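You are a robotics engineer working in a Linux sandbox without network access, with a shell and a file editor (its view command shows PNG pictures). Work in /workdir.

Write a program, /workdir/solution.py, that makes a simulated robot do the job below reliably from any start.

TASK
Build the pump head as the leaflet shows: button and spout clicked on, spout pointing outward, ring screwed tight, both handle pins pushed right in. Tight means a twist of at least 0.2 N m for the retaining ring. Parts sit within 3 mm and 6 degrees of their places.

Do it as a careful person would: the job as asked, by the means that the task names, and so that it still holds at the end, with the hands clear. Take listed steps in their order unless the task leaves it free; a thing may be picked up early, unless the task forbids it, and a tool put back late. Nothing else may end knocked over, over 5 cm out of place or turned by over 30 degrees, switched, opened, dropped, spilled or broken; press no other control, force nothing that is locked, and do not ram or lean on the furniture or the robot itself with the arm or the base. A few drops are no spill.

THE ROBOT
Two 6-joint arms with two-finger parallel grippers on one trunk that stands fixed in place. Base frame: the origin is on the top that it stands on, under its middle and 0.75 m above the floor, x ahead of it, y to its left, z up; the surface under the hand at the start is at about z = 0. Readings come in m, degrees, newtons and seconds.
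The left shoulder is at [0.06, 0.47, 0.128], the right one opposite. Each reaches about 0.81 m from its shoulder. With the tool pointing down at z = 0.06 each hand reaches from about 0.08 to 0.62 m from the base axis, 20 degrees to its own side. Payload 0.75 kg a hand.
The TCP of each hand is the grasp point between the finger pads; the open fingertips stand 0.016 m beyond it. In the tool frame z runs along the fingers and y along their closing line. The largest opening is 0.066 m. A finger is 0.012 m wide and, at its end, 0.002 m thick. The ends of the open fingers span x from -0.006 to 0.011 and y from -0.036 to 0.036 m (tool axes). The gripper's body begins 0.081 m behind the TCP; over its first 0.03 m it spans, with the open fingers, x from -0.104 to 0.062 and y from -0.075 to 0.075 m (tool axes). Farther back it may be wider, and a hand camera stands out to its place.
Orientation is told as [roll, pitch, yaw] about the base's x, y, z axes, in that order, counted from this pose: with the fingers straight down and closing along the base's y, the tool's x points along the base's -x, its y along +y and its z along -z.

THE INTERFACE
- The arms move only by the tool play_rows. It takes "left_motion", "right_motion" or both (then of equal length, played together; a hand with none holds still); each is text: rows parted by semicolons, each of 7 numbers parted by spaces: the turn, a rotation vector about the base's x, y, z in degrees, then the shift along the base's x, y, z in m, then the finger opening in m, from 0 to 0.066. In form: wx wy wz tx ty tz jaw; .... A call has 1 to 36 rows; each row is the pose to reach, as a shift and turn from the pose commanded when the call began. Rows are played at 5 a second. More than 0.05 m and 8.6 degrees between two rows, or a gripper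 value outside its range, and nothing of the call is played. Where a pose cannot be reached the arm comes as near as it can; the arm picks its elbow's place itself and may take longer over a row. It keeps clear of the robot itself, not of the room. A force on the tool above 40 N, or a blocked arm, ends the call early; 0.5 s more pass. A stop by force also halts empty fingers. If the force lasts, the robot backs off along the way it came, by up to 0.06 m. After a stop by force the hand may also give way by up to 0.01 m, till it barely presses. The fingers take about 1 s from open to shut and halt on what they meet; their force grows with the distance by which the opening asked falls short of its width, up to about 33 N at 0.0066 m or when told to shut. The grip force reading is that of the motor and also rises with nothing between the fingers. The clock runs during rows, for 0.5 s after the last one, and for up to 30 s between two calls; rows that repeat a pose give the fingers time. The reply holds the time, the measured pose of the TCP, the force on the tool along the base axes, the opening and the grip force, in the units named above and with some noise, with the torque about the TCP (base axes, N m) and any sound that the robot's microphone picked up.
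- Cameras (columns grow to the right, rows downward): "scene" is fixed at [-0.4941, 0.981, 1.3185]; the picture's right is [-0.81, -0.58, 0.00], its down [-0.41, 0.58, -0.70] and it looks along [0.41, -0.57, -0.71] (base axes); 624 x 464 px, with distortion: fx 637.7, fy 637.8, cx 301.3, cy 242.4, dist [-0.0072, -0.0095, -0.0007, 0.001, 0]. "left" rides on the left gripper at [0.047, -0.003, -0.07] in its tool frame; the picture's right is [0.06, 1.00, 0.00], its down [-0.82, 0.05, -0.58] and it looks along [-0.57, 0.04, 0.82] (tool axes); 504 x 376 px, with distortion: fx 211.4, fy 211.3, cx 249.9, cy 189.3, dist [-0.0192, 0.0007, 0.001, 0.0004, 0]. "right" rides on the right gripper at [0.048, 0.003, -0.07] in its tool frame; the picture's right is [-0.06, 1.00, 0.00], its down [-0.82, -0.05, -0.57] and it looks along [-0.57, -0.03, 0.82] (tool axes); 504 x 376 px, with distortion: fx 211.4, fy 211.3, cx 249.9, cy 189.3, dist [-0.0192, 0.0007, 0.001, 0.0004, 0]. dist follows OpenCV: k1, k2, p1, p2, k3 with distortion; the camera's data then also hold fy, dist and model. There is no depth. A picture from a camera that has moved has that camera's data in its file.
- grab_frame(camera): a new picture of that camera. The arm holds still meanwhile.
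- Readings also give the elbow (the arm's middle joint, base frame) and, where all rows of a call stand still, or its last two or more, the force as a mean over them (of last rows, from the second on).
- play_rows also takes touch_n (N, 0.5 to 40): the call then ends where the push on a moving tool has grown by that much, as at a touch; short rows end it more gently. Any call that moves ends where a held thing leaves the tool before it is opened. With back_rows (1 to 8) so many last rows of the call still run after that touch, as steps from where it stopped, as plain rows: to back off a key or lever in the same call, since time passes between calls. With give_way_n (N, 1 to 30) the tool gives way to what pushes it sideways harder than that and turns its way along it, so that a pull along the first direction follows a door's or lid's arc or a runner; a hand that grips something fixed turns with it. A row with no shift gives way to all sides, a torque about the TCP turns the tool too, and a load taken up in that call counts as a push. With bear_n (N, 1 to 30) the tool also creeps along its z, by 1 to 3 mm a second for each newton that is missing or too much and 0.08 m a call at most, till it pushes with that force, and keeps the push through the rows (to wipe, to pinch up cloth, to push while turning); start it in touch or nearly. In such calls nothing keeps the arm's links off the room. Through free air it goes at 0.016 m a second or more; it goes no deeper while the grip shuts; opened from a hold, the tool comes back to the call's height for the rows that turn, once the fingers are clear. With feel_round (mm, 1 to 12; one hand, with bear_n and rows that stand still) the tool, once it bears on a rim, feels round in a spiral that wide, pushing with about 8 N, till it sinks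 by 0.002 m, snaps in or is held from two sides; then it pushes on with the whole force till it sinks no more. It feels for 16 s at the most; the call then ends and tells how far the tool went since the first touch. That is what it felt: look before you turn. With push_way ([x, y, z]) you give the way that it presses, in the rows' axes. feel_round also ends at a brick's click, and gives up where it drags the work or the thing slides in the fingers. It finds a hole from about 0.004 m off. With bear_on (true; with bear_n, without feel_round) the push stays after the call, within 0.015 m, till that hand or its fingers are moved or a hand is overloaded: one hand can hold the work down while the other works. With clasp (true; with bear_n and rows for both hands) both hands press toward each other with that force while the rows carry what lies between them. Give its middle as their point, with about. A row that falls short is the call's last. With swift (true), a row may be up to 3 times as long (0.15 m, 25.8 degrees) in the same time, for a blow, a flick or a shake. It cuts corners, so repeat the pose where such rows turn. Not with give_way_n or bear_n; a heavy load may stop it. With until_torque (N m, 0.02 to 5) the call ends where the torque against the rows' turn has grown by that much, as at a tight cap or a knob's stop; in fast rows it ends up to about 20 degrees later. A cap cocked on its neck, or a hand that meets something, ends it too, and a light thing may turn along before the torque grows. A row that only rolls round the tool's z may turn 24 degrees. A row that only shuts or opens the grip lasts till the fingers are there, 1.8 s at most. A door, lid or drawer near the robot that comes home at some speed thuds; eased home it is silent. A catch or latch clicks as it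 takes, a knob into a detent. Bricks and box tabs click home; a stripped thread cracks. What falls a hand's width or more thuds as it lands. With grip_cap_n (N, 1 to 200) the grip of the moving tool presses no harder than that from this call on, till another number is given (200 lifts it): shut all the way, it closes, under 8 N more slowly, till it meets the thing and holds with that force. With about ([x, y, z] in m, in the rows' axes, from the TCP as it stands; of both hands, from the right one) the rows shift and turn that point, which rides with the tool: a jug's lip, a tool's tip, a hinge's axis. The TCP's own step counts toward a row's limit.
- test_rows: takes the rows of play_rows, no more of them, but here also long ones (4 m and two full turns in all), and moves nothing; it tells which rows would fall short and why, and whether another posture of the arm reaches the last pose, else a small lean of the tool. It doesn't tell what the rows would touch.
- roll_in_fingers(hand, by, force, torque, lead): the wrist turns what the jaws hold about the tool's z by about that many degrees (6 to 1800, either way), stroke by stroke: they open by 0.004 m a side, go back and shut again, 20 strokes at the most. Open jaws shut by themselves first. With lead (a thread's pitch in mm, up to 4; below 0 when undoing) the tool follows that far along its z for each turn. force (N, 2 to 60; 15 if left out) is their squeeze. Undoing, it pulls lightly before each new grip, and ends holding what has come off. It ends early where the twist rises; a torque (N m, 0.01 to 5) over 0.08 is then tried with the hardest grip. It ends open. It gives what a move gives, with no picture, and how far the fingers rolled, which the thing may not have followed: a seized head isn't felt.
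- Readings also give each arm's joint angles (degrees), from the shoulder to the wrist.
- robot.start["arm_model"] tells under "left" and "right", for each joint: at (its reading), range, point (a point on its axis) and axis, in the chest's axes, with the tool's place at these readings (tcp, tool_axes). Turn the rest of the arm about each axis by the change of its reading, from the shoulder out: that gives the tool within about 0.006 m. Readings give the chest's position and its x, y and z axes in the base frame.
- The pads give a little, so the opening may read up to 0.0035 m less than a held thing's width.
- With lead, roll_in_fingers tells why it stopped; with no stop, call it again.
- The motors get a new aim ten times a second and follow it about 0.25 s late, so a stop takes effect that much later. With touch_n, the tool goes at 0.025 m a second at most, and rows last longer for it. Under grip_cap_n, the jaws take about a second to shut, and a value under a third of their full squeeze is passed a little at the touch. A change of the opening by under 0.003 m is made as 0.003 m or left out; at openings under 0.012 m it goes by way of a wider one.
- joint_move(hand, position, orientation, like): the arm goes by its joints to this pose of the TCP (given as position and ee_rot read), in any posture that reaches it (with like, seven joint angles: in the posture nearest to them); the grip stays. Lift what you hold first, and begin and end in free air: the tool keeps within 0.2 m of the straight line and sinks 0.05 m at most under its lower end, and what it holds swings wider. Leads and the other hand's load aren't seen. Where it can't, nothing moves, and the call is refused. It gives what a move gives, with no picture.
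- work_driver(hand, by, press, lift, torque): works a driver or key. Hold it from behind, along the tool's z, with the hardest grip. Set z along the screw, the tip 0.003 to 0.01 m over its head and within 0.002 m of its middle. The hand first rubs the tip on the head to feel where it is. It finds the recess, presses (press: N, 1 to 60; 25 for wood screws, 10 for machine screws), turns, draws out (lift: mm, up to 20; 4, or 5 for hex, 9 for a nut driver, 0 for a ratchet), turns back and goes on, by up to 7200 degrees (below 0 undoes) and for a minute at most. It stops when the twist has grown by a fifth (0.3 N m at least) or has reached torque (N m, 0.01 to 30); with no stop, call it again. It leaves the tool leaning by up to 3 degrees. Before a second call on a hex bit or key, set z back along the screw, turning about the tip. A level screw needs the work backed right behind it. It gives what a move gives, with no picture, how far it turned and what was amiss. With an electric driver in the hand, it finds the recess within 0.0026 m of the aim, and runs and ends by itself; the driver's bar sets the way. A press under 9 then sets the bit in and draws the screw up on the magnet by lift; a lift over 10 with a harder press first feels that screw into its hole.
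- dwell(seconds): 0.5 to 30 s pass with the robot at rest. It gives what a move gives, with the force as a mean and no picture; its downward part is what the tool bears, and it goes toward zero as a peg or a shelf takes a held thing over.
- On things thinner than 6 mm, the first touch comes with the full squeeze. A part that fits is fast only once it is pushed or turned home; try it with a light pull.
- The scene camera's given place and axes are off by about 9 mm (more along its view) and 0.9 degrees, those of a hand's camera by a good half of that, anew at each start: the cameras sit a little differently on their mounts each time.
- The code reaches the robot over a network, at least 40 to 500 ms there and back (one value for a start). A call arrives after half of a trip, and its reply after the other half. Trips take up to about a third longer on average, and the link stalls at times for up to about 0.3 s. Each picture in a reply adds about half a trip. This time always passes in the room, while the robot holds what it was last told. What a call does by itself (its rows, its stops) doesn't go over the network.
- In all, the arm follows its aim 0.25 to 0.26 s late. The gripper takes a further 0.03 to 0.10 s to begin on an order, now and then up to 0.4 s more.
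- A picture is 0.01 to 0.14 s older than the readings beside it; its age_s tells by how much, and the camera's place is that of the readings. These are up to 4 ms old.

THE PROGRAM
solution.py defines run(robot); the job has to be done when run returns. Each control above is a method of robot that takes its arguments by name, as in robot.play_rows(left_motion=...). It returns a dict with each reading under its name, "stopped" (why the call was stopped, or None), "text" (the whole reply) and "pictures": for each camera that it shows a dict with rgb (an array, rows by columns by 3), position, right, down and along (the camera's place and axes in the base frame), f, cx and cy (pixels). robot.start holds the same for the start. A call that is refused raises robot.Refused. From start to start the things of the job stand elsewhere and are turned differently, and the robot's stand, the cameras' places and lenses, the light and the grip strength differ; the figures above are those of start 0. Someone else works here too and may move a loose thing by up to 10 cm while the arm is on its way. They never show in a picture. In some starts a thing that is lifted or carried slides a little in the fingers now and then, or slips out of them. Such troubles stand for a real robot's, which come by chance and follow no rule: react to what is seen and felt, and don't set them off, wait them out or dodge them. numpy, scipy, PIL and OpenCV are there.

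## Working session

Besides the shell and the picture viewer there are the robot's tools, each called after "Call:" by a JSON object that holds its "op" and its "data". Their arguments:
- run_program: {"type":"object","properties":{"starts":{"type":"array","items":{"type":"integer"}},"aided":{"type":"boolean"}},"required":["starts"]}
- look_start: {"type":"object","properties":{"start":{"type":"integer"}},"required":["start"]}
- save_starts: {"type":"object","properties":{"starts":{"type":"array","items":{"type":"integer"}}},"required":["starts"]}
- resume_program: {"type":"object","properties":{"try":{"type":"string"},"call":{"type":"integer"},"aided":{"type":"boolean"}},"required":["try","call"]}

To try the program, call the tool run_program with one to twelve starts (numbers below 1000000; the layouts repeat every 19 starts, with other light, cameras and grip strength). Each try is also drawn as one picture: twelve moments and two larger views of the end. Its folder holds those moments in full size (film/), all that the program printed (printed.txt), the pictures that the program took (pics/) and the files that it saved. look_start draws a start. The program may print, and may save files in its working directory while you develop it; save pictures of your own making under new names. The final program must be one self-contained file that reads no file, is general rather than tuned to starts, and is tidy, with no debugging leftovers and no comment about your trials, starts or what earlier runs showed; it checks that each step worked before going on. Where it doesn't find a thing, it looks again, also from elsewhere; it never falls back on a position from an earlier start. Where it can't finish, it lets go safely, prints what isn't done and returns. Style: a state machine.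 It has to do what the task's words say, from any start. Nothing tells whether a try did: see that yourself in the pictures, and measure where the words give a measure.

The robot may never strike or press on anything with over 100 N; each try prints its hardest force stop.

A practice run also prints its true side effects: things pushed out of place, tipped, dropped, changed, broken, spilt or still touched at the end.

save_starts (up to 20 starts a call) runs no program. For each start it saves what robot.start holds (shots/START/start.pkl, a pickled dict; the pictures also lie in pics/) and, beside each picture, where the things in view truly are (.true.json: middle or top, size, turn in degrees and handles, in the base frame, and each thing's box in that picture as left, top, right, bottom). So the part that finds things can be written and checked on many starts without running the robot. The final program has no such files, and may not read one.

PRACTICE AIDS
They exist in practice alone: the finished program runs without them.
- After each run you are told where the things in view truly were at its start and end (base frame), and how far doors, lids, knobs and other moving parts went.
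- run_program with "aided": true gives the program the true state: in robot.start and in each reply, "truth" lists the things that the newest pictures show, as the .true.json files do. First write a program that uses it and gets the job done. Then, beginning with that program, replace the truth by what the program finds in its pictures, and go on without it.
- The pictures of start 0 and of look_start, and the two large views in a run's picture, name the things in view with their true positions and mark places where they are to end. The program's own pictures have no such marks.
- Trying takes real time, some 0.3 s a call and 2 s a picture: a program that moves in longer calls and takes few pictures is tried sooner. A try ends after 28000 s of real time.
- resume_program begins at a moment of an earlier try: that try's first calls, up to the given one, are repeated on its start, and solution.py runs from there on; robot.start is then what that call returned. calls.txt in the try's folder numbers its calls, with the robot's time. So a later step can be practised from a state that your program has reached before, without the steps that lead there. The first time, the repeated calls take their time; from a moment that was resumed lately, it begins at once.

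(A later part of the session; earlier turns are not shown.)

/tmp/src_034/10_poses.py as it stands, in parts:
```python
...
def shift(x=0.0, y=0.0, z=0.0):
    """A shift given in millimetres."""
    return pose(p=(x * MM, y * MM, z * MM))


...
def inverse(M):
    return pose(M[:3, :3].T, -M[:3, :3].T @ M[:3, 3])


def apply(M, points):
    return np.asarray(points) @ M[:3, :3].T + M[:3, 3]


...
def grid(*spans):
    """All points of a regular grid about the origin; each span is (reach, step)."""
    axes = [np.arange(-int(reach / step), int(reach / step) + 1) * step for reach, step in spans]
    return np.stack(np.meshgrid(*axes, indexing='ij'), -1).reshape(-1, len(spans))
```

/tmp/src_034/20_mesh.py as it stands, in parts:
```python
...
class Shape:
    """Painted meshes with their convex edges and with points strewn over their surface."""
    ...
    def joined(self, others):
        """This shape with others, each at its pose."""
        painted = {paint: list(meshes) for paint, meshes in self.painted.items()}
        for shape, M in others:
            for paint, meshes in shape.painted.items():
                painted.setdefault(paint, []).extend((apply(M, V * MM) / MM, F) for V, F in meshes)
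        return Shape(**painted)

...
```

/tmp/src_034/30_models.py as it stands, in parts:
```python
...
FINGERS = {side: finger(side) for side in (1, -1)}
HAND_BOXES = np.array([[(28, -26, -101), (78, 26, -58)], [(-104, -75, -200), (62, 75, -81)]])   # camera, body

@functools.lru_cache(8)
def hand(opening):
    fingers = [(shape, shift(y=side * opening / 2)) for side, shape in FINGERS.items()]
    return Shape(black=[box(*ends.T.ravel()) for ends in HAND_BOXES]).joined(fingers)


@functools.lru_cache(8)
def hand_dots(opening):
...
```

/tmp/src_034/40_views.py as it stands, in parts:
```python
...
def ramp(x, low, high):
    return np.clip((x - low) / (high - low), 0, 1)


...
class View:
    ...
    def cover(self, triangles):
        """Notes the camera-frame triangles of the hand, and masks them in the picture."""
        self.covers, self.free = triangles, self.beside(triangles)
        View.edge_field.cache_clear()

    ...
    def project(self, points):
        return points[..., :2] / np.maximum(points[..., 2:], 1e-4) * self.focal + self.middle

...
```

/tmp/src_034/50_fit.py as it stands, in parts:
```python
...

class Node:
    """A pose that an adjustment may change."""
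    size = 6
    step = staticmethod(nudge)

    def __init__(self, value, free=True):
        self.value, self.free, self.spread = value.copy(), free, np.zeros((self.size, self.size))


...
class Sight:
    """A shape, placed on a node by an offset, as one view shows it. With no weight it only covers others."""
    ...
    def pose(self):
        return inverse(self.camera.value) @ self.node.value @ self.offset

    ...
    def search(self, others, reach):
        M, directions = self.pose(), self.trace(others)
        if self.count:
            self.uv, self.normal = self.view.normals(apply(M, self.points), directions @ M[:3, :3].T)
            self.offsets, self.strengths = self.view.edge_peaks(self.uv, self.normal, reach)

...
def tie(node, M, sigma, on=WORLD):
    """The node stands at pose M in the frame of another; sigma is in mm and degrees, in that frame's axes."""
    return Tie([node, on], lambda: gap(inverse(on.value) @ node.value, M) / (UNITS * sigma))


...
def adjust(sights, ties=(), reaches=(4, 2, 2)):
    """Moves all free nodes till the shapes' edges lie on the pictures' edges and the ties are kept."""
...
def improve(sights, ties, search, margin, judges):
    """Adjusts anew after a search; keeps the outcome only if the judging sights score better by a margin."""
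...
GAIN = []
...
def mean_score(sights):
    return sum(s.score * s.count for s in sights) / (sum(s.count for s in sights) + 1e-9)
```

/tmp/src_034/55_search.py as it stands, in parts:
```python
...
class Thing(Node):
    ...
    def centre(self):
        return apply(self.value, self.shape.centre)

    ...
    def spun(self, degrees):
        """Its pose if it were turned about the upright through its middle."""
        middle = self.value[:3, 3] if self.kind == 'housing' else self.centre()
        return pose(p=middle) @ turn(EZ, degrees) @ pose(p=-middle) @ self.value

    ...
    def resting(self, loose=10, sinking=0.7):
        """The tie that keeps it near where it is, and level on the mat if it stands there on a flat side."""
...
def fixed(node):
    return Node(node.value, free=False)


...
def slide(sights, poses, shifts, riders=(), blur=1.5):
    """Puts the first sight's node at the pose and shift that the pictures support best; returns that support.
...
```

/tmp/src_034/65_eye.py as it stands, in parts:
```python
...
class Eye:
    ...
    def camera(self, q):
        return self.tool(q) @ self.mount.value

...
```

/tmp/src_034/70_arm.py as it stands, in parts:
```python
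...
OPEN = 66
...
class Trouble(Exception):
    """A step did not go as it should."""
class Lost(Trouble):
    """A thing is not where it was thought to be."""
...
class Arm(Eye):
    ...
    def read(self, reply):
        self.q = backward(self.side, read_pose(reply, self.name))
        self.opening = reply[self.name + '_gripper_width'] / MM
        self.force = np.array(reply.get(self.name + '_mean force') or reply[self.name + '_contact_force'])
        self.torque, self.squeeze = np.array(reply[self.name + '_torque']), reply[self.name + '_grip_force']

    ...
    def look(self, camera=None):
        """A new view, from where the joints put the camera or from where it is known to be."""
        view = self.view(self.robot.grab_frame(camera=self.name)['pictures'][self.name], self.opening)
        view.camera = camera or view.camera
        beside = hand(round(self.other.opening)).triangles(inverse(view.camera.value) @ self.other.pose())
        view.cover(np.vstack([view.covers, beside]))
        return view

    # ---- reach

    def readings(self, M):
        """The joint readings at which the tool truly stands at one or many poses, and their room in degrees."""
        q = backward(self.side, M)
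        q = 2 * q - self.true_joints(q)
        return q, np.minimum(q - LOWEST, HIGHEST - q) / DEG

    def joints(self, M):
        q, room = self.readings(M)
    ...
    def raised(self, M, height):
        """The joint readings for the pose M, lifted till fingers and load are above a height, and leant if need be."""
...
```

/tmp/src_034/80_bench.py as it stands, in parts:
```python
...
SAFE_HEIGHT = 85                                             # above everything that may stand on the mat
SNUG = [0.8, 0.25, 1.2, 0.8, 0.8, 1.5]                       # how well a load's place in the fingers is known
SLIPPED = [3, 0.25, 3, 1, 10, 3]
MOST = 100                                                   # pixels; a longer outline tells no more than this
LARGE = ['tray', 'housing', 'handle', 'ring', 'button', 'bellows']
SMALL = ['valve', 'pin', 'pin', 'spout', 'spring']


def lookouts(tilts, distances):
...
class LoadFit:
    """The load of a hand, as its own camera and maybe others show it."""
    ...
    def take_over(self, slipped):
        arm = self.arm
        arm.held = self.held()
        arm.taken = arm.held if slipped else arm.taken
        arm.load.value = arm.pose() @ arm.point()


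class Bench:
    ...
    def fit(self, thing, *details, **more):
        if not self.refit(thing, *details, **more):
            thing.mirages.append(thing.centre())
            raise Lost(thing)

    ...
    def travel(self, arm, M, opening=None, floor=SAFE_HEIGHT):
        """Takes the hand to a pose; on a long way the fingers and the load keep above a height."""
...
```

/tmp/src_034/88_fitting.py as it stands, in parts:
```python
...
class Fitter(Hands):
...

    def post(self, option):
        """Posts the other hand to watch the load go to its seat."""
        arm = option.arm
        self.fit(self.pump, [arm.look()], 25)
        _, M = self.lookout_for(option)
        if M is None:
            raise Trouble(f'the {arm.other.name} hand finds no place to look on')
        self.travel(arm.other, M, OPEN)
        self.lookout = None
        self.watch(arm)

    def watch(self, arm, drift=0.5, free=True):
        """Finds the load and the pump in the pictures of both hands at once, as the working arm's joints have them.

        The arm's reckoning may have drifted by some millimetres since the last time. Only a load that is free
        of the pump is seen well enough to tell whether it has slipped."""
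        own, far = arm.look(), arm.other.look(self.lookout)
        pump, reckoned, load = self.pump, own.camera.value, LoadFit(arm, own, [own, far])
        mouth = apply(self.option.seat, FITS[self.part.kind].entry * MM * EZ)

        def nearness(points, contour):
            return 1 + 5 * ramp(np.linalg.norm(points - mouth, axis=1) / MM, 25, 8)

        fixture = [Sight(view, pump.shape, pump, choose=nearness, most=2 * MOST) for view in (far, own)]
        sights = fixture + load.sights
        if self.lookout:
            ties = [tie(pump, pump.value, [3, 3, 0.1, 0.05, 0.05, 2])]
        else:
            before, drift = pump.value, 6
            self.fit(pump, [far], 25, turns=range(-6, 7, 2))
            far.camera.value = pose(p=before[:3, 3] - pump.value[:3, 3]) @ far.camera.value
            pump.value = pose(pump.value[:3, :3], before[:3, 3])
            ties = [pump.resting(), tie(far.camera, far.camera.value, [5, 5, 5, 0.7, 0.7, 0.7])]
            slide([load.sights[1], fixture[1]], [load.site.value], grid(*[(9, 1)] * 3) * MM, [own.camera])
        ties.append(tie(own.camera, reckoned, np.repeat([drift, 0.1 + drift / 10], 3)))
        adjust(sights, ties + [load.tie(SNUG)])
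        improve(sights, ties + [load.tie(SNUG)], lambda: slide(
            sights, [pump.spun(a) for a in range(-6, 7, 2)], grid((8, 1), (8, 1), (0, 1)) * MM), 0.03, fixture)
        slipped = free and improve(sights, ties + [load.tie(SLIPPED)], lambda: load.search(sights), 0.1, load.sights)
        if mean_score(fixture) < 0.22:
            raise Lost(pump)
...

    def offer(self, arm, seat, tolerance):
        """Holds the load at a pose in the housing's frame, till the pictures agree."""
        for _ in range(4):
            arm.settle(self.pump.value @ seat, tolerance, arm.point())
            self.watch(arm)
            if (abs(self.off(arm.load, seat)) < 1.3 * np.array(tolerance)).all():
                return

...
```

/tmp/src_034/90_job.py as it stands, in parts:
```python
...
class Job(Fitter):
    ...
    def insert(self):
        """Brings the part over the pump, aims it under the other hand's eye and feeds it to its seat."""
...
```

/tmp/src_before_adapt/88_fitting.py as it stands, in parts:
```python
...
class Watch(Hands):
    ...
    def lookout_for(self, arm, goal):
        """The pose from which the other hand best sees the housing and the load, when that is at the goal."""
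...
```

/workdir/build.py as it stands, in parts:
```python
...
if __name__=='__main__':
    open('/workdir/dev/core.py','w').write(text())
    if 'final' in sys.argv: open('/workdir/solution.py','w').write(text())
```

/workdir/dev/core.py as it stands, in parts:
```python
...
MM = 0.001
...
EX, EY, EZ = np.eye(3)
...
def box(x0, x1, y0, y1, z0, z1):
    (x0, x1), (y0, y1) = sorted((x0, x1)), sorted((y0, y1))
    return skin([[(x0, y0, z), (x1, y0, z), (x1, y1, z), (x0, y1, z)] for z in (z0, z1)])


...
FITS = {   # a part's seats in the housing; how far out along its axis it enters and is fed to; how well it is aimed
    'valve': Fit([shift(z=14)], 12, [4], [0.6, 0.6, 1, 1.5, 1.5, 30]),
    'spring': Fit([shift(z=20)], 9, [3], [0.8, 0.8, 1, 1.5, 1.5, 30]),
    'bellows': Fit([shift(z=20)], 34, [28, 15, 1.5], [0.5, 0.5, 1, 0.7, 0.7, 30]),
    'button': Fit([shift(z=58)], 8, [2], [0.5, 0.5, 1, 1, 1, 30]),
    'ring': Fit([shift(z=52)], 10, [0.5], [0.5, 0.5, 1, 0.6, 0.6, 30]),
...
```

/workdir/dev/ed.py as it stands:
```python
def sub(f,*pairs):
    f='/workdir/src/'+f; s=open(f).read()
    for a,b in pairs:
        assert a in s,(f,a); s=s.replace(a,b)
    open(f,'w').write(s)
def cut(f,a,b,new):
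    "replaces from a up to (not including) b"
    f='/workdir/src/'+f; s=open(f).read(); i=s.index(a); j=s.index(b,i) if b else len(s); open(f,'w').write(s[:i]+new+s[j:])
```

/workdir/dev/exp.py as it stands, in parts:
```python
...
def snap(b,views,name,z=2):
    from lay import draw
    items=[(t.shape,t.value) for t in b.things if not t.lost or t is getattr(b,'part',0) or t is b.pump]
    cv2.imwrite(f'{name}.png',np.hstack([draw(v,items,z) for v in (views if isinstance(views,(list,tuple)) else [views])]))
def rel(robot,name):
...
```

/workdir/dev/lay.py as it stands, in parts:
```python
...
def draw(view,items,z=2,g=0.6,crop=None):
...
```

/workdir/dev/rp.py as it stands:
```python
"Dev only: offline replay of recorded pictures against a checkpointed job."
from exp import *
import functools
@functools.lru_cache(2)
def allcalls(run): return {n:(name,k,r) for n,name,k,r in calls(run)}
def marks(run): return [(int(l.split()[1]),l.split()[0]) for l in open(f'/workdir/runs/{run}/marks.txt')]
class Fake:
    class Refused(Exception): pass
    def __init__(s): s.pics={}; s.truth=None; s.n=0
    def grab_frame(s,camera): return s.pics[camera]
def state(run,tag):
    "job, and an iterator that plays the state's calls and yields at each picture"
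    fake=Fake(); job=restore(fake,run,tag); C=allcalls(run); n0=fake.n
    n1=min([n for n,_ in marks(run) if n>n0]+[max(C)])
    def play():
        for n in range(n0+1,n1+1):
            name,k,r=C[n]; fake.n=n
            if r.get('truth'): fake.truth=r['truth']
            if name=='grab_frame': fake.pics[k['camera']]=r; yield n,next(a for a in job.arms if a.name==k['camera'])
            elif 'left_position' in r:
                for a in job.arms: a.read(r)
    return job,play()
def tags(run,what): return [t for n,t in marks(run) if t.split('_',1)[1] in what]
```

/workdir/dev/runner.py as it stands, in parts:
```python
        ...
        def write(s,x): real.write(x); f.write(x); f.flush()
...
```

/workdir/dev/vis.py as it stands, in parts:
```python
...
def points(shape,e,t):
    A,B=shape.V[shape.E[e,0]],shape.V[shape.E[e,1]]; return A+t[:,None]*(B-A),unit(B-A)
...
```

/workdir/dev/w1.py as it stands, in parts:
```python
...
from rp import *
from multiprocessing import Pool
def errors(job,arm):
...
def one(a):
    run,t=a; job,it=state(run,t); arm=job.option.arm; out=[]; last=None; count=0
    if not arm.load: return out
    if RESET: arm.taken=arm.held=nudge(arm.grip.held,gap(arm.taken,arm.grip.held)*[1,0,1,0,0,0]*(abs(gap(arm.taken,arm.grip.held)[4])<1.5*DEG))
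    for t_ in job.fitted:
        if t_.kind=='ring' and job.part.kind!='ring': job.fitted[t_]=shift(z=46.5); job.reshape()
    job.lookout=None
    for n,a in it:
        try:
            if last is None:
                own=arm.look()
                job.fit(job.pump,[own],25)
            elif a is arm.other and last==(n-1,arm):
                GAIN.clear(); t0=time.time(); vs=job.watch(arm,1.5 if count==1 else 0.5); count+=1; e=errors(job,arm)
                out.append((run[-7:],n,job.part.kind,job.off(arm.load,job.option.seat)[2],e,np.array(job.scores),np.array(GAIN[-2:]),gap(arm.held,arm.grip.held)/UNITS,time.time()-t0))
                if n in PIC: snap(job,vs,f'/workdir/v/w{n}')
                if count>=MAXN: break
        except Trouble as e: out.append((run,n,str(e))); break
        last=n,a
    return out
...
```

View /workdir/v/a.png

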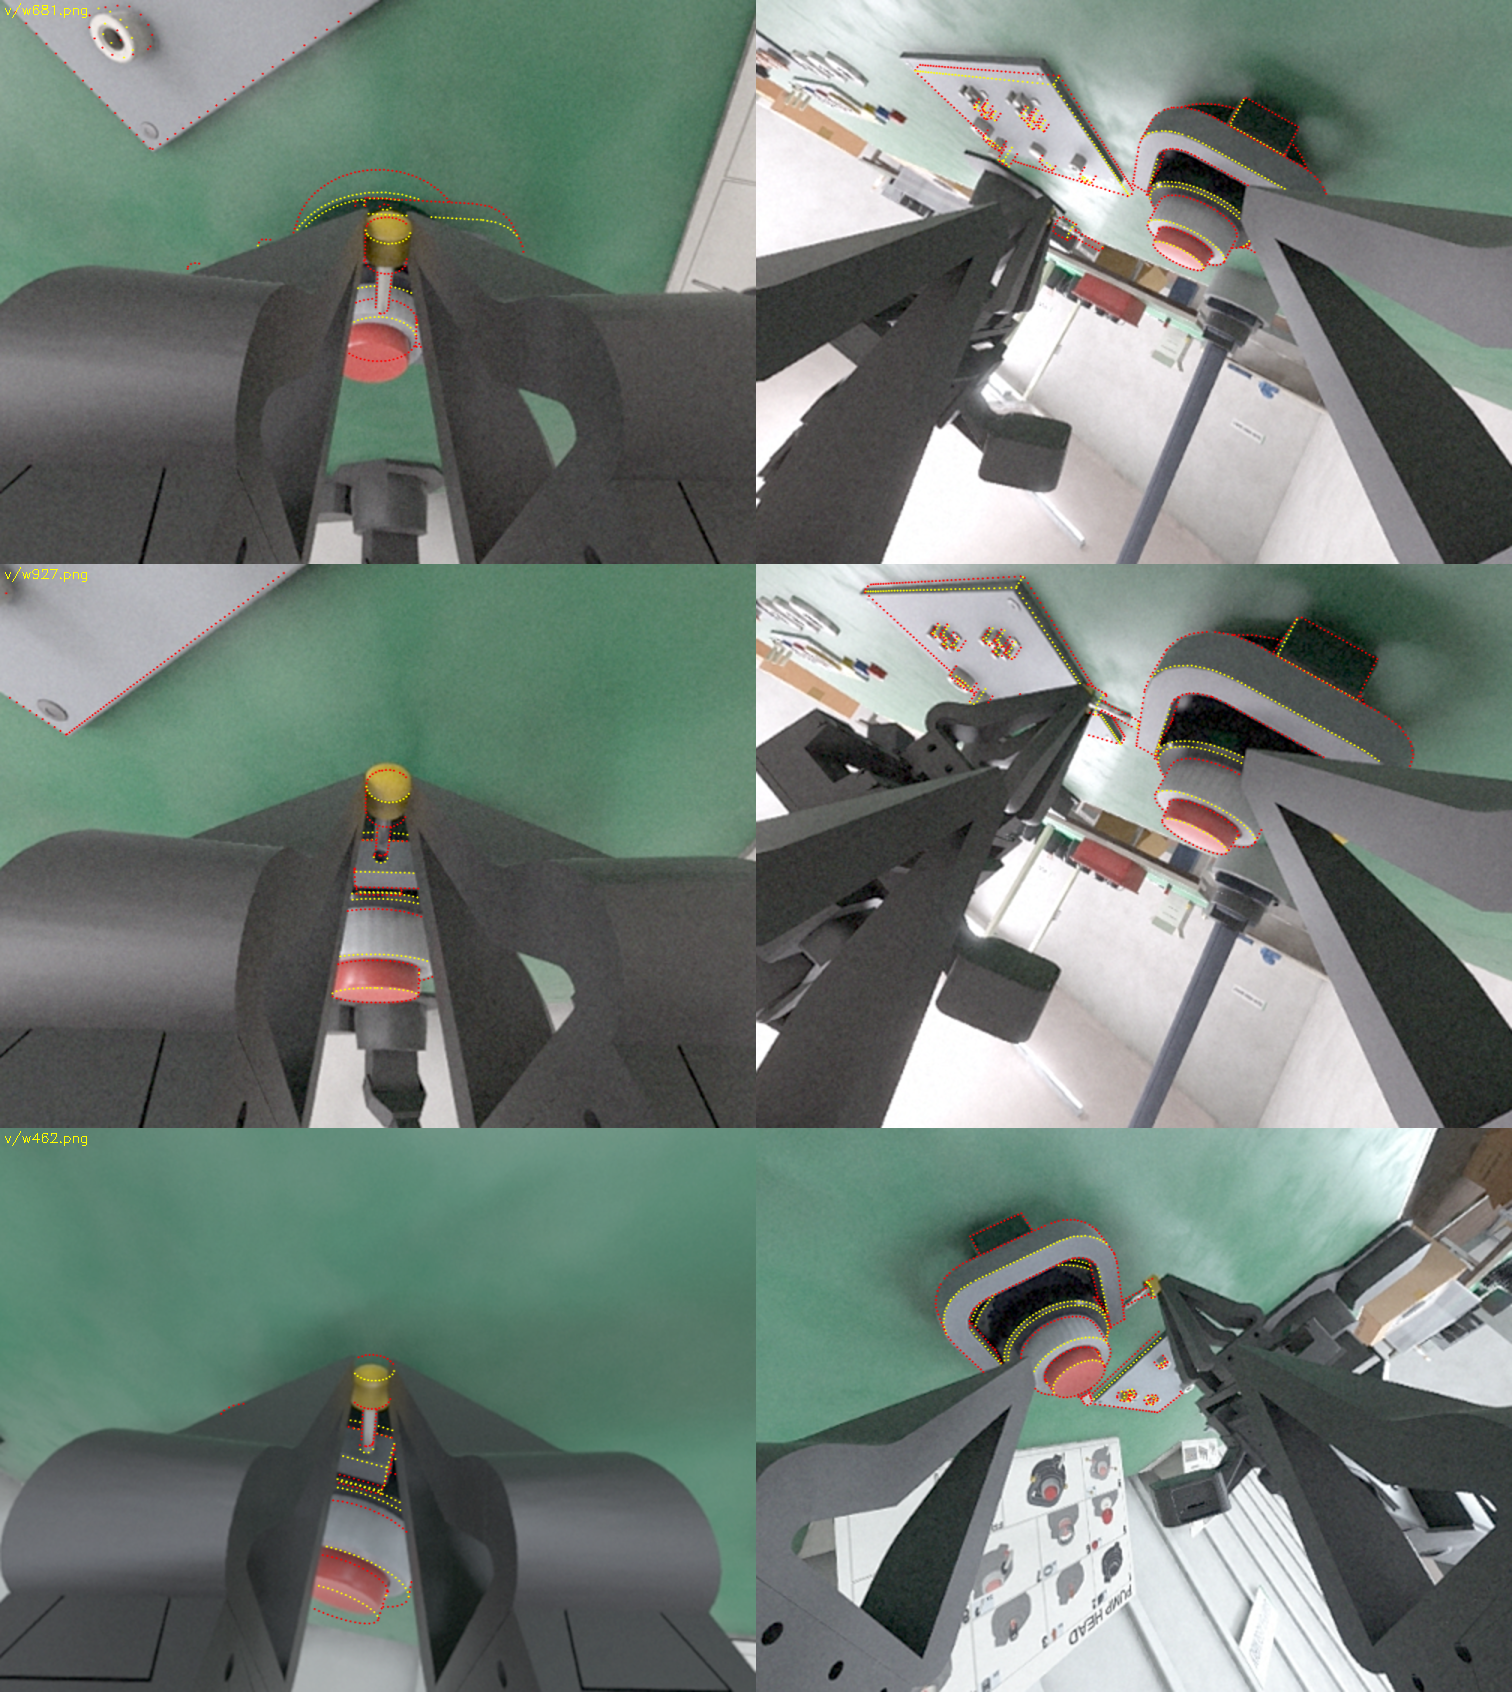

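```bash
cd /workdir/dev; cat > /tmp/e1.py <<'EOF'
import sys; sys.path.insert(0,'/workdir/dev')
from ed import *
cut('88_fitting.py','    def post(self','    def offer(',
'''    def post(self, option):
        """Posts the other hand to watch the load go to its seat; on its way it looks whether the pump is still there."""
        arm, watcher = option.arm, option.arm.other
        for height in (SAFE_HEIGHT, 0):
            _, M = self.lookout_for(option)
            if M is None:
                raise Trouble(f'the {watcher.name} hand finds no place to look on')
            q = watcher.raised(M, height)
            self.travel(watcher, M if q is None else watcher.tool(q), OPEN)
            self.fit(self.pump, [watcher.look()], 25, turns=range(-6, 7, 2))
        self.lookout = None
        self.watch(arm, drift=6)

    def watch(self, arm, drift=0.5, free=True):
        """Finds the load and the pump in the pictures of both hands at once, as the working arm's joints have them.

        The arm's reckoning may have drifted by some millimetres since the last time. Only a load that is free
        of the pump is seen well enough to tell whether it has slipped."""
        own, far = arm.look(), arm.other.look(self.lookout)
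        pump, reckoned, load = self.pump, own.camera.value, LoadFit(arm, own, [own, far])
        mouth = apply(self.option.seat, FITS[self.part.kind].entry * MM * EZ)

        def nearness(points, contour):
            return 1 + 5 * ramp(np.linalg.norm(points - mouth, axis=1) / MM, 25, 8)

        arm.other.cover(far)
        fixture = [Sight(view, pump.shape, pump, choose=nearness, most=2 * MOST) for view in (far, own)]
        fingers = arm.hand_sights(far, own.camera)
        sights = fixture + load.sights + fingers
        if self.lookout:
            ties = [tie(pump, pump.value, [3, 3, 0.1, 0.05, 0.05, 2])]
        else:
            ties = [pump.resting(), tie(far.camera, far.camera.value, [1, 1, 3, 0.7, 0.7, 0.7])]
            slide(load.sights + fixture + fingers, [load.site.value], grid(*[(15, 1.5)] * 3) * MM, [own.camera], 2)
        ties.append(tie(own.camera, own.camera.value, np.repeat([drift, 0.1 + drift / 10], 3)))
        adjust(sights, ties + [load.tie(SNUG)])
        improve(sights, ties + [load.tie(SNUG)], lambda: slide(
            sights, [pump.spun(a) for a in range(-6, 7, 2)], grid((8, 1), (8, 1), (0, 1)) * MM), 0.03, fixture)
        slipped = free and improve(sights, ties + [load.tie(SLIPPED)], lambda: load.search(sights), 0.1, load.sights)
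        self.scores = [s.score for s in sights]
        if mean_score(fixture) < 0.22:
            raise Lost(pump)
        load.take_over(slipped)
        for node in (pump, far.camera, own.camera):
            node.value = reckoned @ inverse(own.camera.value) @ node.value
        self.lookout = fixed(far.camera)
        return own, far

''')
sub('70_arm.py',('''    # ---- reach
''','''    def hand_sights(self, view, camera):
        """The sights of this hand, which rides with its camera, in a view of the other hand."""
        def slim_part(points, contour):
            return contour & (points[:, 2] > -45 * MM)
        tool = inverse(self.mount.value)
        return [Sight(view, shape, camera, tool @ shift(y=side * self.opening / 2), choose=slim_part, most=MOST / 2)
                for side, shape in FINGERS.items()] + [Sight(view, HAND_BODY, camera, tool, weight=0)]

    # ---- reach
'''))
sub('30_models.py',('''

@functools.lru_cache(8)
def hand(opening):
    fingers = [(shape, shift(y=side * opening / 2)) for side, shape in FINGERS.items()]
    return Shape(black=[box(*ends.T.ravel()) for ends in HAND_BOXES]).joined(fingers)
''','''HAND_BODY = Shape(black=[box(*ends.T.ravel()) for ends in HAND_BOXES])


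@functools.lru_cache(8)
def hand(opening):
    return HAND_BODY.joined([(shape, shift(y=side * opening / 2)) for side, shape in FINGERS.items()])
'''))
sub('80_bench.py',("MOST = 100                                                   # pixels; a longer outline tells no more than this\n",""))
sub('50_fit.py',("class Node:\n","MOST = 100                                                   # pixels; a longer outline tells no more than this\n\n\nclass Node:\n"))
EOF
python3 /tmp/e1.py; cd /workdir; python3 build.py; cd dev; python3 - <<'EOF'
s=open('w1.py').read()
s=s.replace('''            if last is None:
                own=arm.look()
                job.fit(job.pump,[own],25)
            elif a is arm.other and last==(n-1,arm):
                GAIN.clear(); t0=time.time(); vs=job.watch(arm,1.5 if count==1 else 0.5); count+=1''','''            if a is arm.other and last==(n-1,arm):
                if count==0: job.fit(job.pump,[a.look()],25,turns=range(-6,7,2))
                GAIN.clear(); t0=time.time(); vs=job.watch(arm,[6,1.5,0.5][min(count,2)]); count+=1''')
open('w1.py','w').write(s)
s=open('exp.py').read()
s=s.replace("    cv2.imwrite(f'{name}.png',np.hstack([draw(v,items,z) for v in (views if isinstance(views,(list,tuple)) else [views])]))",
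"    def hands(v): return [(sh,a.pose()@shift(y=sd*a.opening/2)) for a in b.arms if a.name!=v.eye.name for sd,sh in FINGERS.items()]\n    cv2.imwrite(f'{name}.png',np.hstack([draw(v,items+hands(v),z) for v in (views if isinstance(views,(list,tuple)) else [views])]))")
open('exp.py','w').write(s)
EOF
export OMP_NUM_THREADS=1 OPENBLAS_NUM_THREADS=1; time PIC="681 927" N=3 python3 w1.py 034_start0 034_start1 034_start7 034_start10 pin 2>&1 | cut -c1-170
```

```text
_start0 620 pin     out  31.5 err [-1.3 -3.4 -3.6] tilt 89.8/94 yaw -0.8 sc [43 41 47 23 79 66  0] gain [0 6] held [-1.1 -0.3 -0.3]
_start0 623 pin     out  32.5 err [-1.1 -2.5 -3.6] tilt 84.0/89 yaw -1.1 sc [43 47 59 22 74 73  0] gain [0 3] held [-1.2 -0.3 -0.3]
_start0 629 pin     out  26.1 err [-1.7 -2.2 -3.2] tilt 84.7/89 yaw -1.3 sc [45 45 57 36 70 65  0] gain [0 0] held [-1.1 -0.6 -0.3]
_start0 681 pin     out  32.3 err [ 1.1  5.4 -3.1] tilt 89.6/92 yaw -1.3 sc [48 41 47 24 48 64  0] gain [0 5] held [-1.2  0.4 -0.1]
_start0 684 pin     out  44.5 err [ 1.   4.9 -2.8] tilt 89.5/92 yaw -1.4 sc [48 51 48 26 69 68  0] gain [0 9] held [-1.2  0.1 -0.1]
_start0 690 pin     out  40.4 err [ 0.3  5.  -2.9] tilt 89.5/91 yaw -0.9 sc [48 49 50 34 58 75  0] gain [0 8] held [-1.2  0.2 -0.2]
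_start0 763 pin     out  32.0 err [0.1 4.8 0.3] tilt 89.1/84 yaw -0.8 sc [46 60 41 48 43 67  0] gain [0 1] held [0.6 2.1 1.3]
_start0 767 pin     out  42.3 err [ 0.5  5.4 -0.2] tilt 89.4/84 yaw -0.9 sc [43 52 45 34 39 77  0] gain [0 3] held [0.6 2.1 1.2]
_start0 778 pin     out  35.8 err [ 2.5  6.  -0.4] tilt 89.2/84 yaw -1.6 sc [38 45 49 28 28 66  0] gain [0 5] held [0.4 2.4 1.2]
_start0 826 pin     out  31.8 err [0.2 3.6 1.5] tilt 89.6/84 yaw -0.8 sc [48 59 42 44 56 67  0] gain [ 0 -1] held [1.  2.4 1.3]
_start0 829 pin     out  43.7 err [0.3 4.  0.7] tilt 89.5/84 yaw -0.8 sc [45 53 42 35 64 70  0] gain [0 8] held [1.  2.4 1.3]
_start0 835 pin     out  39.3 err [0.4 3.9 0.8] tilt 89.5/84 yaw -0.6 sc [44 55 44 38 53 73  0] gain [0 6] held [0.9 2.7 1.2]
_start0 918 pin     out  32.3 err [-0.1  3.6  0.8] tilt 89.6/84 yaw -0.7 sc [45 58 38 48 57 64  0] gain [0 0] held [0.9 2.6 1.4]
_start0 921 pin     out  33.2 err [-0.1  3.5  0.7] tilt 89.7/84 yaw -0.9 sc [45 55 49 37 70 65  0] gain [0 2] held [1.  2.5 1.2]
_start0 927 pin     out  28.3 err [-0.7  4.3  0.4] tilt 89.1/83 yaw -0.8 sc [44 53 49 31 60 66  0] gain [0 4] held [0.9 3.1 1.3]
_start0 1015 pin     out  33.6 err [0.5 4.3 0.9] tilt 89.4/83 yaw -1.5 sc [47 52 36 40 50 62  0] gain [0 7] held [1.  2.5 1.3]
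_start0 1018 pin     out  32.9 err [0.5 3.6 0.5] tilt 89.7/84 yaw -1.4 sc [46 48 50 35 65 66  0] gain [0 7] held [1.  2.6 1.3]
_start0 1023 pin     out  27.3 err [0.5 4.3 0.3] tilt 89.9/84 yaw -1.1 sc [42 48 52 36 50 69  0] gain [0 8] held [1.  2.6 1.2]
_start0 1111 pin     out  33.3 err [-0.1  4.4  1.3] tilt 89.4/83 yaw -1.1 sc [49 51 36 35 45 64  0] gain [0 7] held [0.9 2.7 1.3]
_start0 1114 pin     out  33.9 err [-0.6  2.7 -1. ] tilt 83.4/84 yaw -1.1 sc [47 52 57 45 61 61  0] gain [ 0 10] held [1.2 1.9 7.6]
_start0 1125 pin     out  25.3 err [-0.2  3.5 -0.4] tilt 89.7/90 yaw -0.4 sc [41 48 54 41 35 68  0] gain [0 0] held [0.9 2.7 7.7]
_start1 588 pin     out  37.4 err [-0.1  1.4  1.1] tilt 93.4/90 yaw  0.4 sc [35 62 54 50 67 62  0] gain [ 0 21] held [ 1.5 -2.5 -3.1]
_start1 591 pin     out  32.5 err [-0.7  1.4 -0.5] tilt 93.4/90 yaw  0.3 sc [32 54 61 45 42 56  0] gain [0 6] held [ 1.5 -2.6 -3.2]
_start1 596 pin     out  25.9 err [-1.1  1.3 -0. ] tilt 93.8/90 yaw  0.2 sc [28 56 60 51 49 51  0] gain [0 5] held [ 1.5 -2.4 -3.1]
_start1 637 pin     out  42.9 err [-0.8  0.9 -0.2] tilt 92.6/92 yaw  0.4 sc [49 41 39 50 86 64  0] gain [ 9 13] held [ 2.6 -1.9 -3.4]
_start1 640 pin     out  36.4 err [-1.1  0.3  0.4] tilt 92.2/92 yaw  0.5 sc [46 46 48 41 77 85  0] gain [0 0] held [ 2.2 -2.2 -3.4]
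_start1 644 pin     out  30.0 err [-0.8 -0.3  0.1] tilt 92.4/92 yaw  0.5 sc [46 45 46 37 72 79  0] gain [0 0] held [ 2.2 -2.5 -3.4]
_start1 700 pin     out  38.0 err [-0.1 -0.  -0.4] tilt 95.4/92 yaw  0.9 sc [57 41 43 36 79 71  0] gain [ 0 14] held [ 2.   0.1 -5.9]
_start1 703 pin     out  34.8 err [-0.1  0.9  0.1] tilt 92.8/89 yaw  0.9 sc [57 43 51 42  0 75  0] gain [0 2] held [ 1.9 -0.1 -6. ]
_start1 706 pin     out  27.7 err [0.1 0.9 0.8] tilt 93.0/89 yaw  0.8 sc [55 36 41 54  0 73  0] gain [0 0] held [ 1.9 -0.2 -5.9]
_start1 725 pin     out  35.6 err [-0.   0.8  0.3] tilt 88.8/89 yaw  0.8 sc [48 42 37 59 63 86  0] gain [ 0 12] held [ 3.  -1.2 -1.7]
_start1 728 pin     out  32.7 err [0.1 1.  0.4] tilt 89.0/89 yaw  0.7 sc [48 39 40 51 76 68  0] gain [0 0] held [ 2.5 -1.5 -1.7]
_start1 732 pin     out  26.9 err [0.3 1.1 0.4] tilt 89.0/89 yaw  0.8 sc [46 35 41 48 75 58  0] gain [0 2] held [ 2.3 -1.5 -1.8]
_start7 474 pin     out  37.3 err [ 0.6 -1.2  0.6] tilt 90.0/87 yaw  0.3 sc [54 44 38 46 46 57  0] gain [0 6] held [-0.2  1.7  2.4]
_start7 477 pin     out  32.1 err [-1.1 -1.1 -0.5] tilt 89.6/87 yaw -0.5 sc [54 26 45 38 55 34  0] gain [1 1] held [-0.5  1.5  2.5]
_start7 482 pin     out  26.4 err [-0.4 -1.  -0.5] tilt 89.3/86 yaw -1.1 sc [48 28 43 35 46 27  0] gain [0 0] held [-0.5  2.   2.5]
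_start7 560 pin     out  32.3 err [-1.   0.3  1.3] tilt 89.3/89 yaw  0.6 sc [46 59 30 64 71 74  0] gain [0 6] held [ 0.7  0.8 -0.1]
_start7 563 pin     out  33.0 err [-0.1  0.1 -0. ] tilt 89.6/89 yaw  0.6 sc [43 49 42 55 44 65  0] gain [0 0] held [0.9 1.3 0.1]
_start7 568 pin     out  27.0 err [-0.  -0.2  0.2] tilt 89.2/89 yaw  0.6 sc [41 44 45 43 54 54  0] gain [0 0] held [0.7 1.5 0.1]
start10 455 pin     out  32.9 err [0.3 5.3 3.5] tilt 89.7/98 yaw  0.8 sc [50 54 40 21 81 72  0] gain [0 0] held [-0.5  0.1 -0.2]
start10 458 pin     out  35.6 err [-0.   5.8  3.5] tilt 89.7/98 yaw  0.4 sc [49 43 47 19 80 76  0] gain [0 6] held [-0.4  0.2 -0.1]
start10 462 pin     out  31.4 err [0.3 5.8 2.8] tilt 90.0/98 yaw  0.4 sc [50 43 45 21 70 77  0] gain [0 8] held [-0.3  0.1 -0.2]
start10 534 pin     out  31.7 err [-7.7 -0.8 21.7] tilt 90.1/95 yaw  0.2 sc [52 18 40 15 17 47  0] gain [0 4] held [-0.4  0.2 -0.2]
start10 537 pin     out  30.7 err [-6.3 -1.9 21.2] tilt 90.0/95 yaw  0.4 sc [49 13 50  3 65 20  0] gain [0 0] held [-0.4  0.1 -0.2]
start10 540 pin     out  25.6 err [-6.5 -1.1 20.9] tilt 89.5/95 yaw  0.2 sc [47  9 43  3 65 19  0] gain [0 4] held [-0.4  0.1 -0.2]
real	0m20.226s
user	0m34.904s
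sys	0m1.539s
```

```bash
cd /workdir/dev; cat mm.py lay.py | head -60; cat > w2.py <<'EOF'
"Dev only: zoomed crops about the load of replayed watches."
from lay import draw
from exp import *
def zoom(job,views,arm,size=50,z=6):
    out=[]
    for v in views:
        items=[(t.shape,t.value) for t in (job.pump,arm.load)]+([(sh,arm.pose()@shift(y=sd*arm.opening/2)) for sd,sh in FINGERS.items()] if v.eye.name!=arm.name else [])
        c=v.project(apply(inverse(v.camera.value),arm.load.centre())); x,y=np.clip(c,size,v.size-size).astype(int)
        for it in ([],items): out.append(draw(v,it,z)[(y-size)*z:(y+size)*z,(x-size)*z:(x+size)*z])
    return np.hstack(out)
EOF
python3 - <<'EOF'
s=open('/workdir/dev/w1.py').read()
s=s.replace("if n in PIC: snap(job,vs,f'/workdir/v/w{n}')","if n in PIC: snap(job,vs,f'/workdir/v/w{n}'); cv2.imwrite(f'/workdir/v/z{n}.png',zoom(job,vs,arm,40,5))").replace("from multiprocessing","from w2 import zoom\nfrom multiprocessing")
open('/workdir/dev/w1.py','w').write(s)
EOF
export OMP_NUM_THREADS=1 OPENBLAS_NUM_THREADS=1; PIC="629 690 927 462" N=3 python3 w1.py 034_start0 034_start10 pin >/dev/null; cd ..; python3 dev/mm.py a 1 - 1 v/z629.png v/z690.png v/z927.png v/z462.png
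```

```text
"montage: mm.py out cols [crop x0,y0,x1,y1|-] scale files..."
import sys; from mont import *
out,cols,crop,z=sys.argv[1],int(sys.argv[2]),sys.argv[3],float(sys.argv[4]); ims=[]
for f in sys.argv[5:]:
    im=cv2.imread(f)
    if crop!='-':
        x0,y0,x1,y1=[float(x) for x in crop.split(',')]; H,W=im.shape[:2]; im=im[int(y0*H):int(y1*H),int(x0*W):int(x1*W)]
    ims.append(cv2.resize(im,None,fx=z,fy=z,interpolation=cv2.INTER_AREA if z<1 else cv2.INTER_CUBIC))
cv2.imwrite(f'/workdir/v/{out}.png',montage(ims,cols,[f.split('runs/')[-1] for f in sys.argv[5:]]))
"Loads a layout's recorded pictures as views, with the true poses of the parts."
from core import *; from data import load; from mont import *
import pickle
np.set_printoptions(precision=2,suppress=True,linewidth=200)
def start(s): return pickle.load(open(f'/workdir/shots/{s}/start.pkl','rb'))
def views_of(s,close=True):
    st=start(s); eyes={h:Eye(h,st) for h in SIDES}; V=[]
    for e in load(s):
        if e['kind']!='pic' or not close and not (e['name']=='start' or e['name'].startswith('survey')): continue
        v=eyes[e['hand']].view(e['pic'],e['read'][e['hand']+'_gripper_width']/MM); v.name=e['hand'][0]+' '+e['name']; v.truth=e['truth'] or []; V.append(v)
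    for h,eye in eyes.items(): eye.sc=eye.find_mount([v for v in V if v.eye is eye][:4])
    return eyes,V
def truth_of(s):
    import json
    out={}
    for t in json.load(open(f'/workdir/shots/{s}/pics/000_scene.true.json'))['things']: out.setdefault(t['name'],[]).append(t)
    return out
def draw(view,items,z=2,g=0.6,crop=None):
    im=cv2.resize((255*(view.rgb[:,:,::-1]/255.)**g).astype(np.uint8),None,fx=z,fy=z,interpolation=cv2.INTER_CUBIC)
    C=inverse(view.camera.value); items=[(s,C@M) for s,M in items]; tr=[s.triangles(M) for s,M in items]
    for i,(s,M) in enumerate(items):
        e,t,c=view.outline(s,M,tr[:i]+tr[i+1:],max(1.2,5/z))
        if not len(e): continue
        uv=(view.project(apply(M,s.on_edges(e,t)[0]))+0.5)*z-0.5
        for p,cc in zip(uv,c): cv2.circle(im,(int(round(p[0]*8)),int(round(p[1]*8))),6,(0,0,255) if cc else (0,255,255),-1,cv2.LINE_AA,3)
    if crop is not None:
        P,n=crop; c=(view.project(apply(C,P))+0.5)*z-0.5; im=cv2.getRectSubPix(im,(n,n),(float(round(c[0])),float(round(c[1]))))
    return im
import models
NAMED={'air valve':'valve','pump spring':'spring','pump bellows':'bellows','pump button':'button','retaining ring':'ring'}
def true_parts(s,truth=None):
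    "name -> pose, as far as the truth tells"
    T={}
    if truth is None:
        for c in ('scene','left','right'):
            import json
            for t in json.load(open(f'/workdir/shots/{s}/pics/000_{c}.true.json'))['things']:
                if not any(np.allclose(t['centre'],u['centre'],atol=0.003) for u in T.get(t['name'],[])): T.setdefault(t['name'],[]).append(t)
    else:
        for t in truth: T.setdefault(t['name'],[]).append(t)
    P={}
    for n,k in NAMED.items():
        for t in T.get(n,[]):
            if t['tilt']<3: P[k]=pose(p=t['centre'][:2]+[max(t['foot_top_z'][0],0)])
    for t in T.get('pump housing',[]): P['housing']=pose(p=t['centre'][:2]+[0])@turn(EZ,t['yaw']-90)@shift(-0.4)
    for t in T.get('carrying handle',[]): P['handle']=pose(p=t['centre'][:2]+[0])@turn(EZ,t['yaw']-90)@shift(33)
    pins=sorted(T.get('handle pin',[]),key=lambda t:t['centre'][1])
    for i,t in enumerate(pins): P[f'pin{i}']=pose(p=t['centre'])@turn(EX,90)@shift(z=-17.5)
    if len(pins)==2 and s!=9: P['tray']=pose(p=[pins[0]['centre'][0]-0.035,pins[0]['centre'][1]+0.064,0])
    return P,T
```

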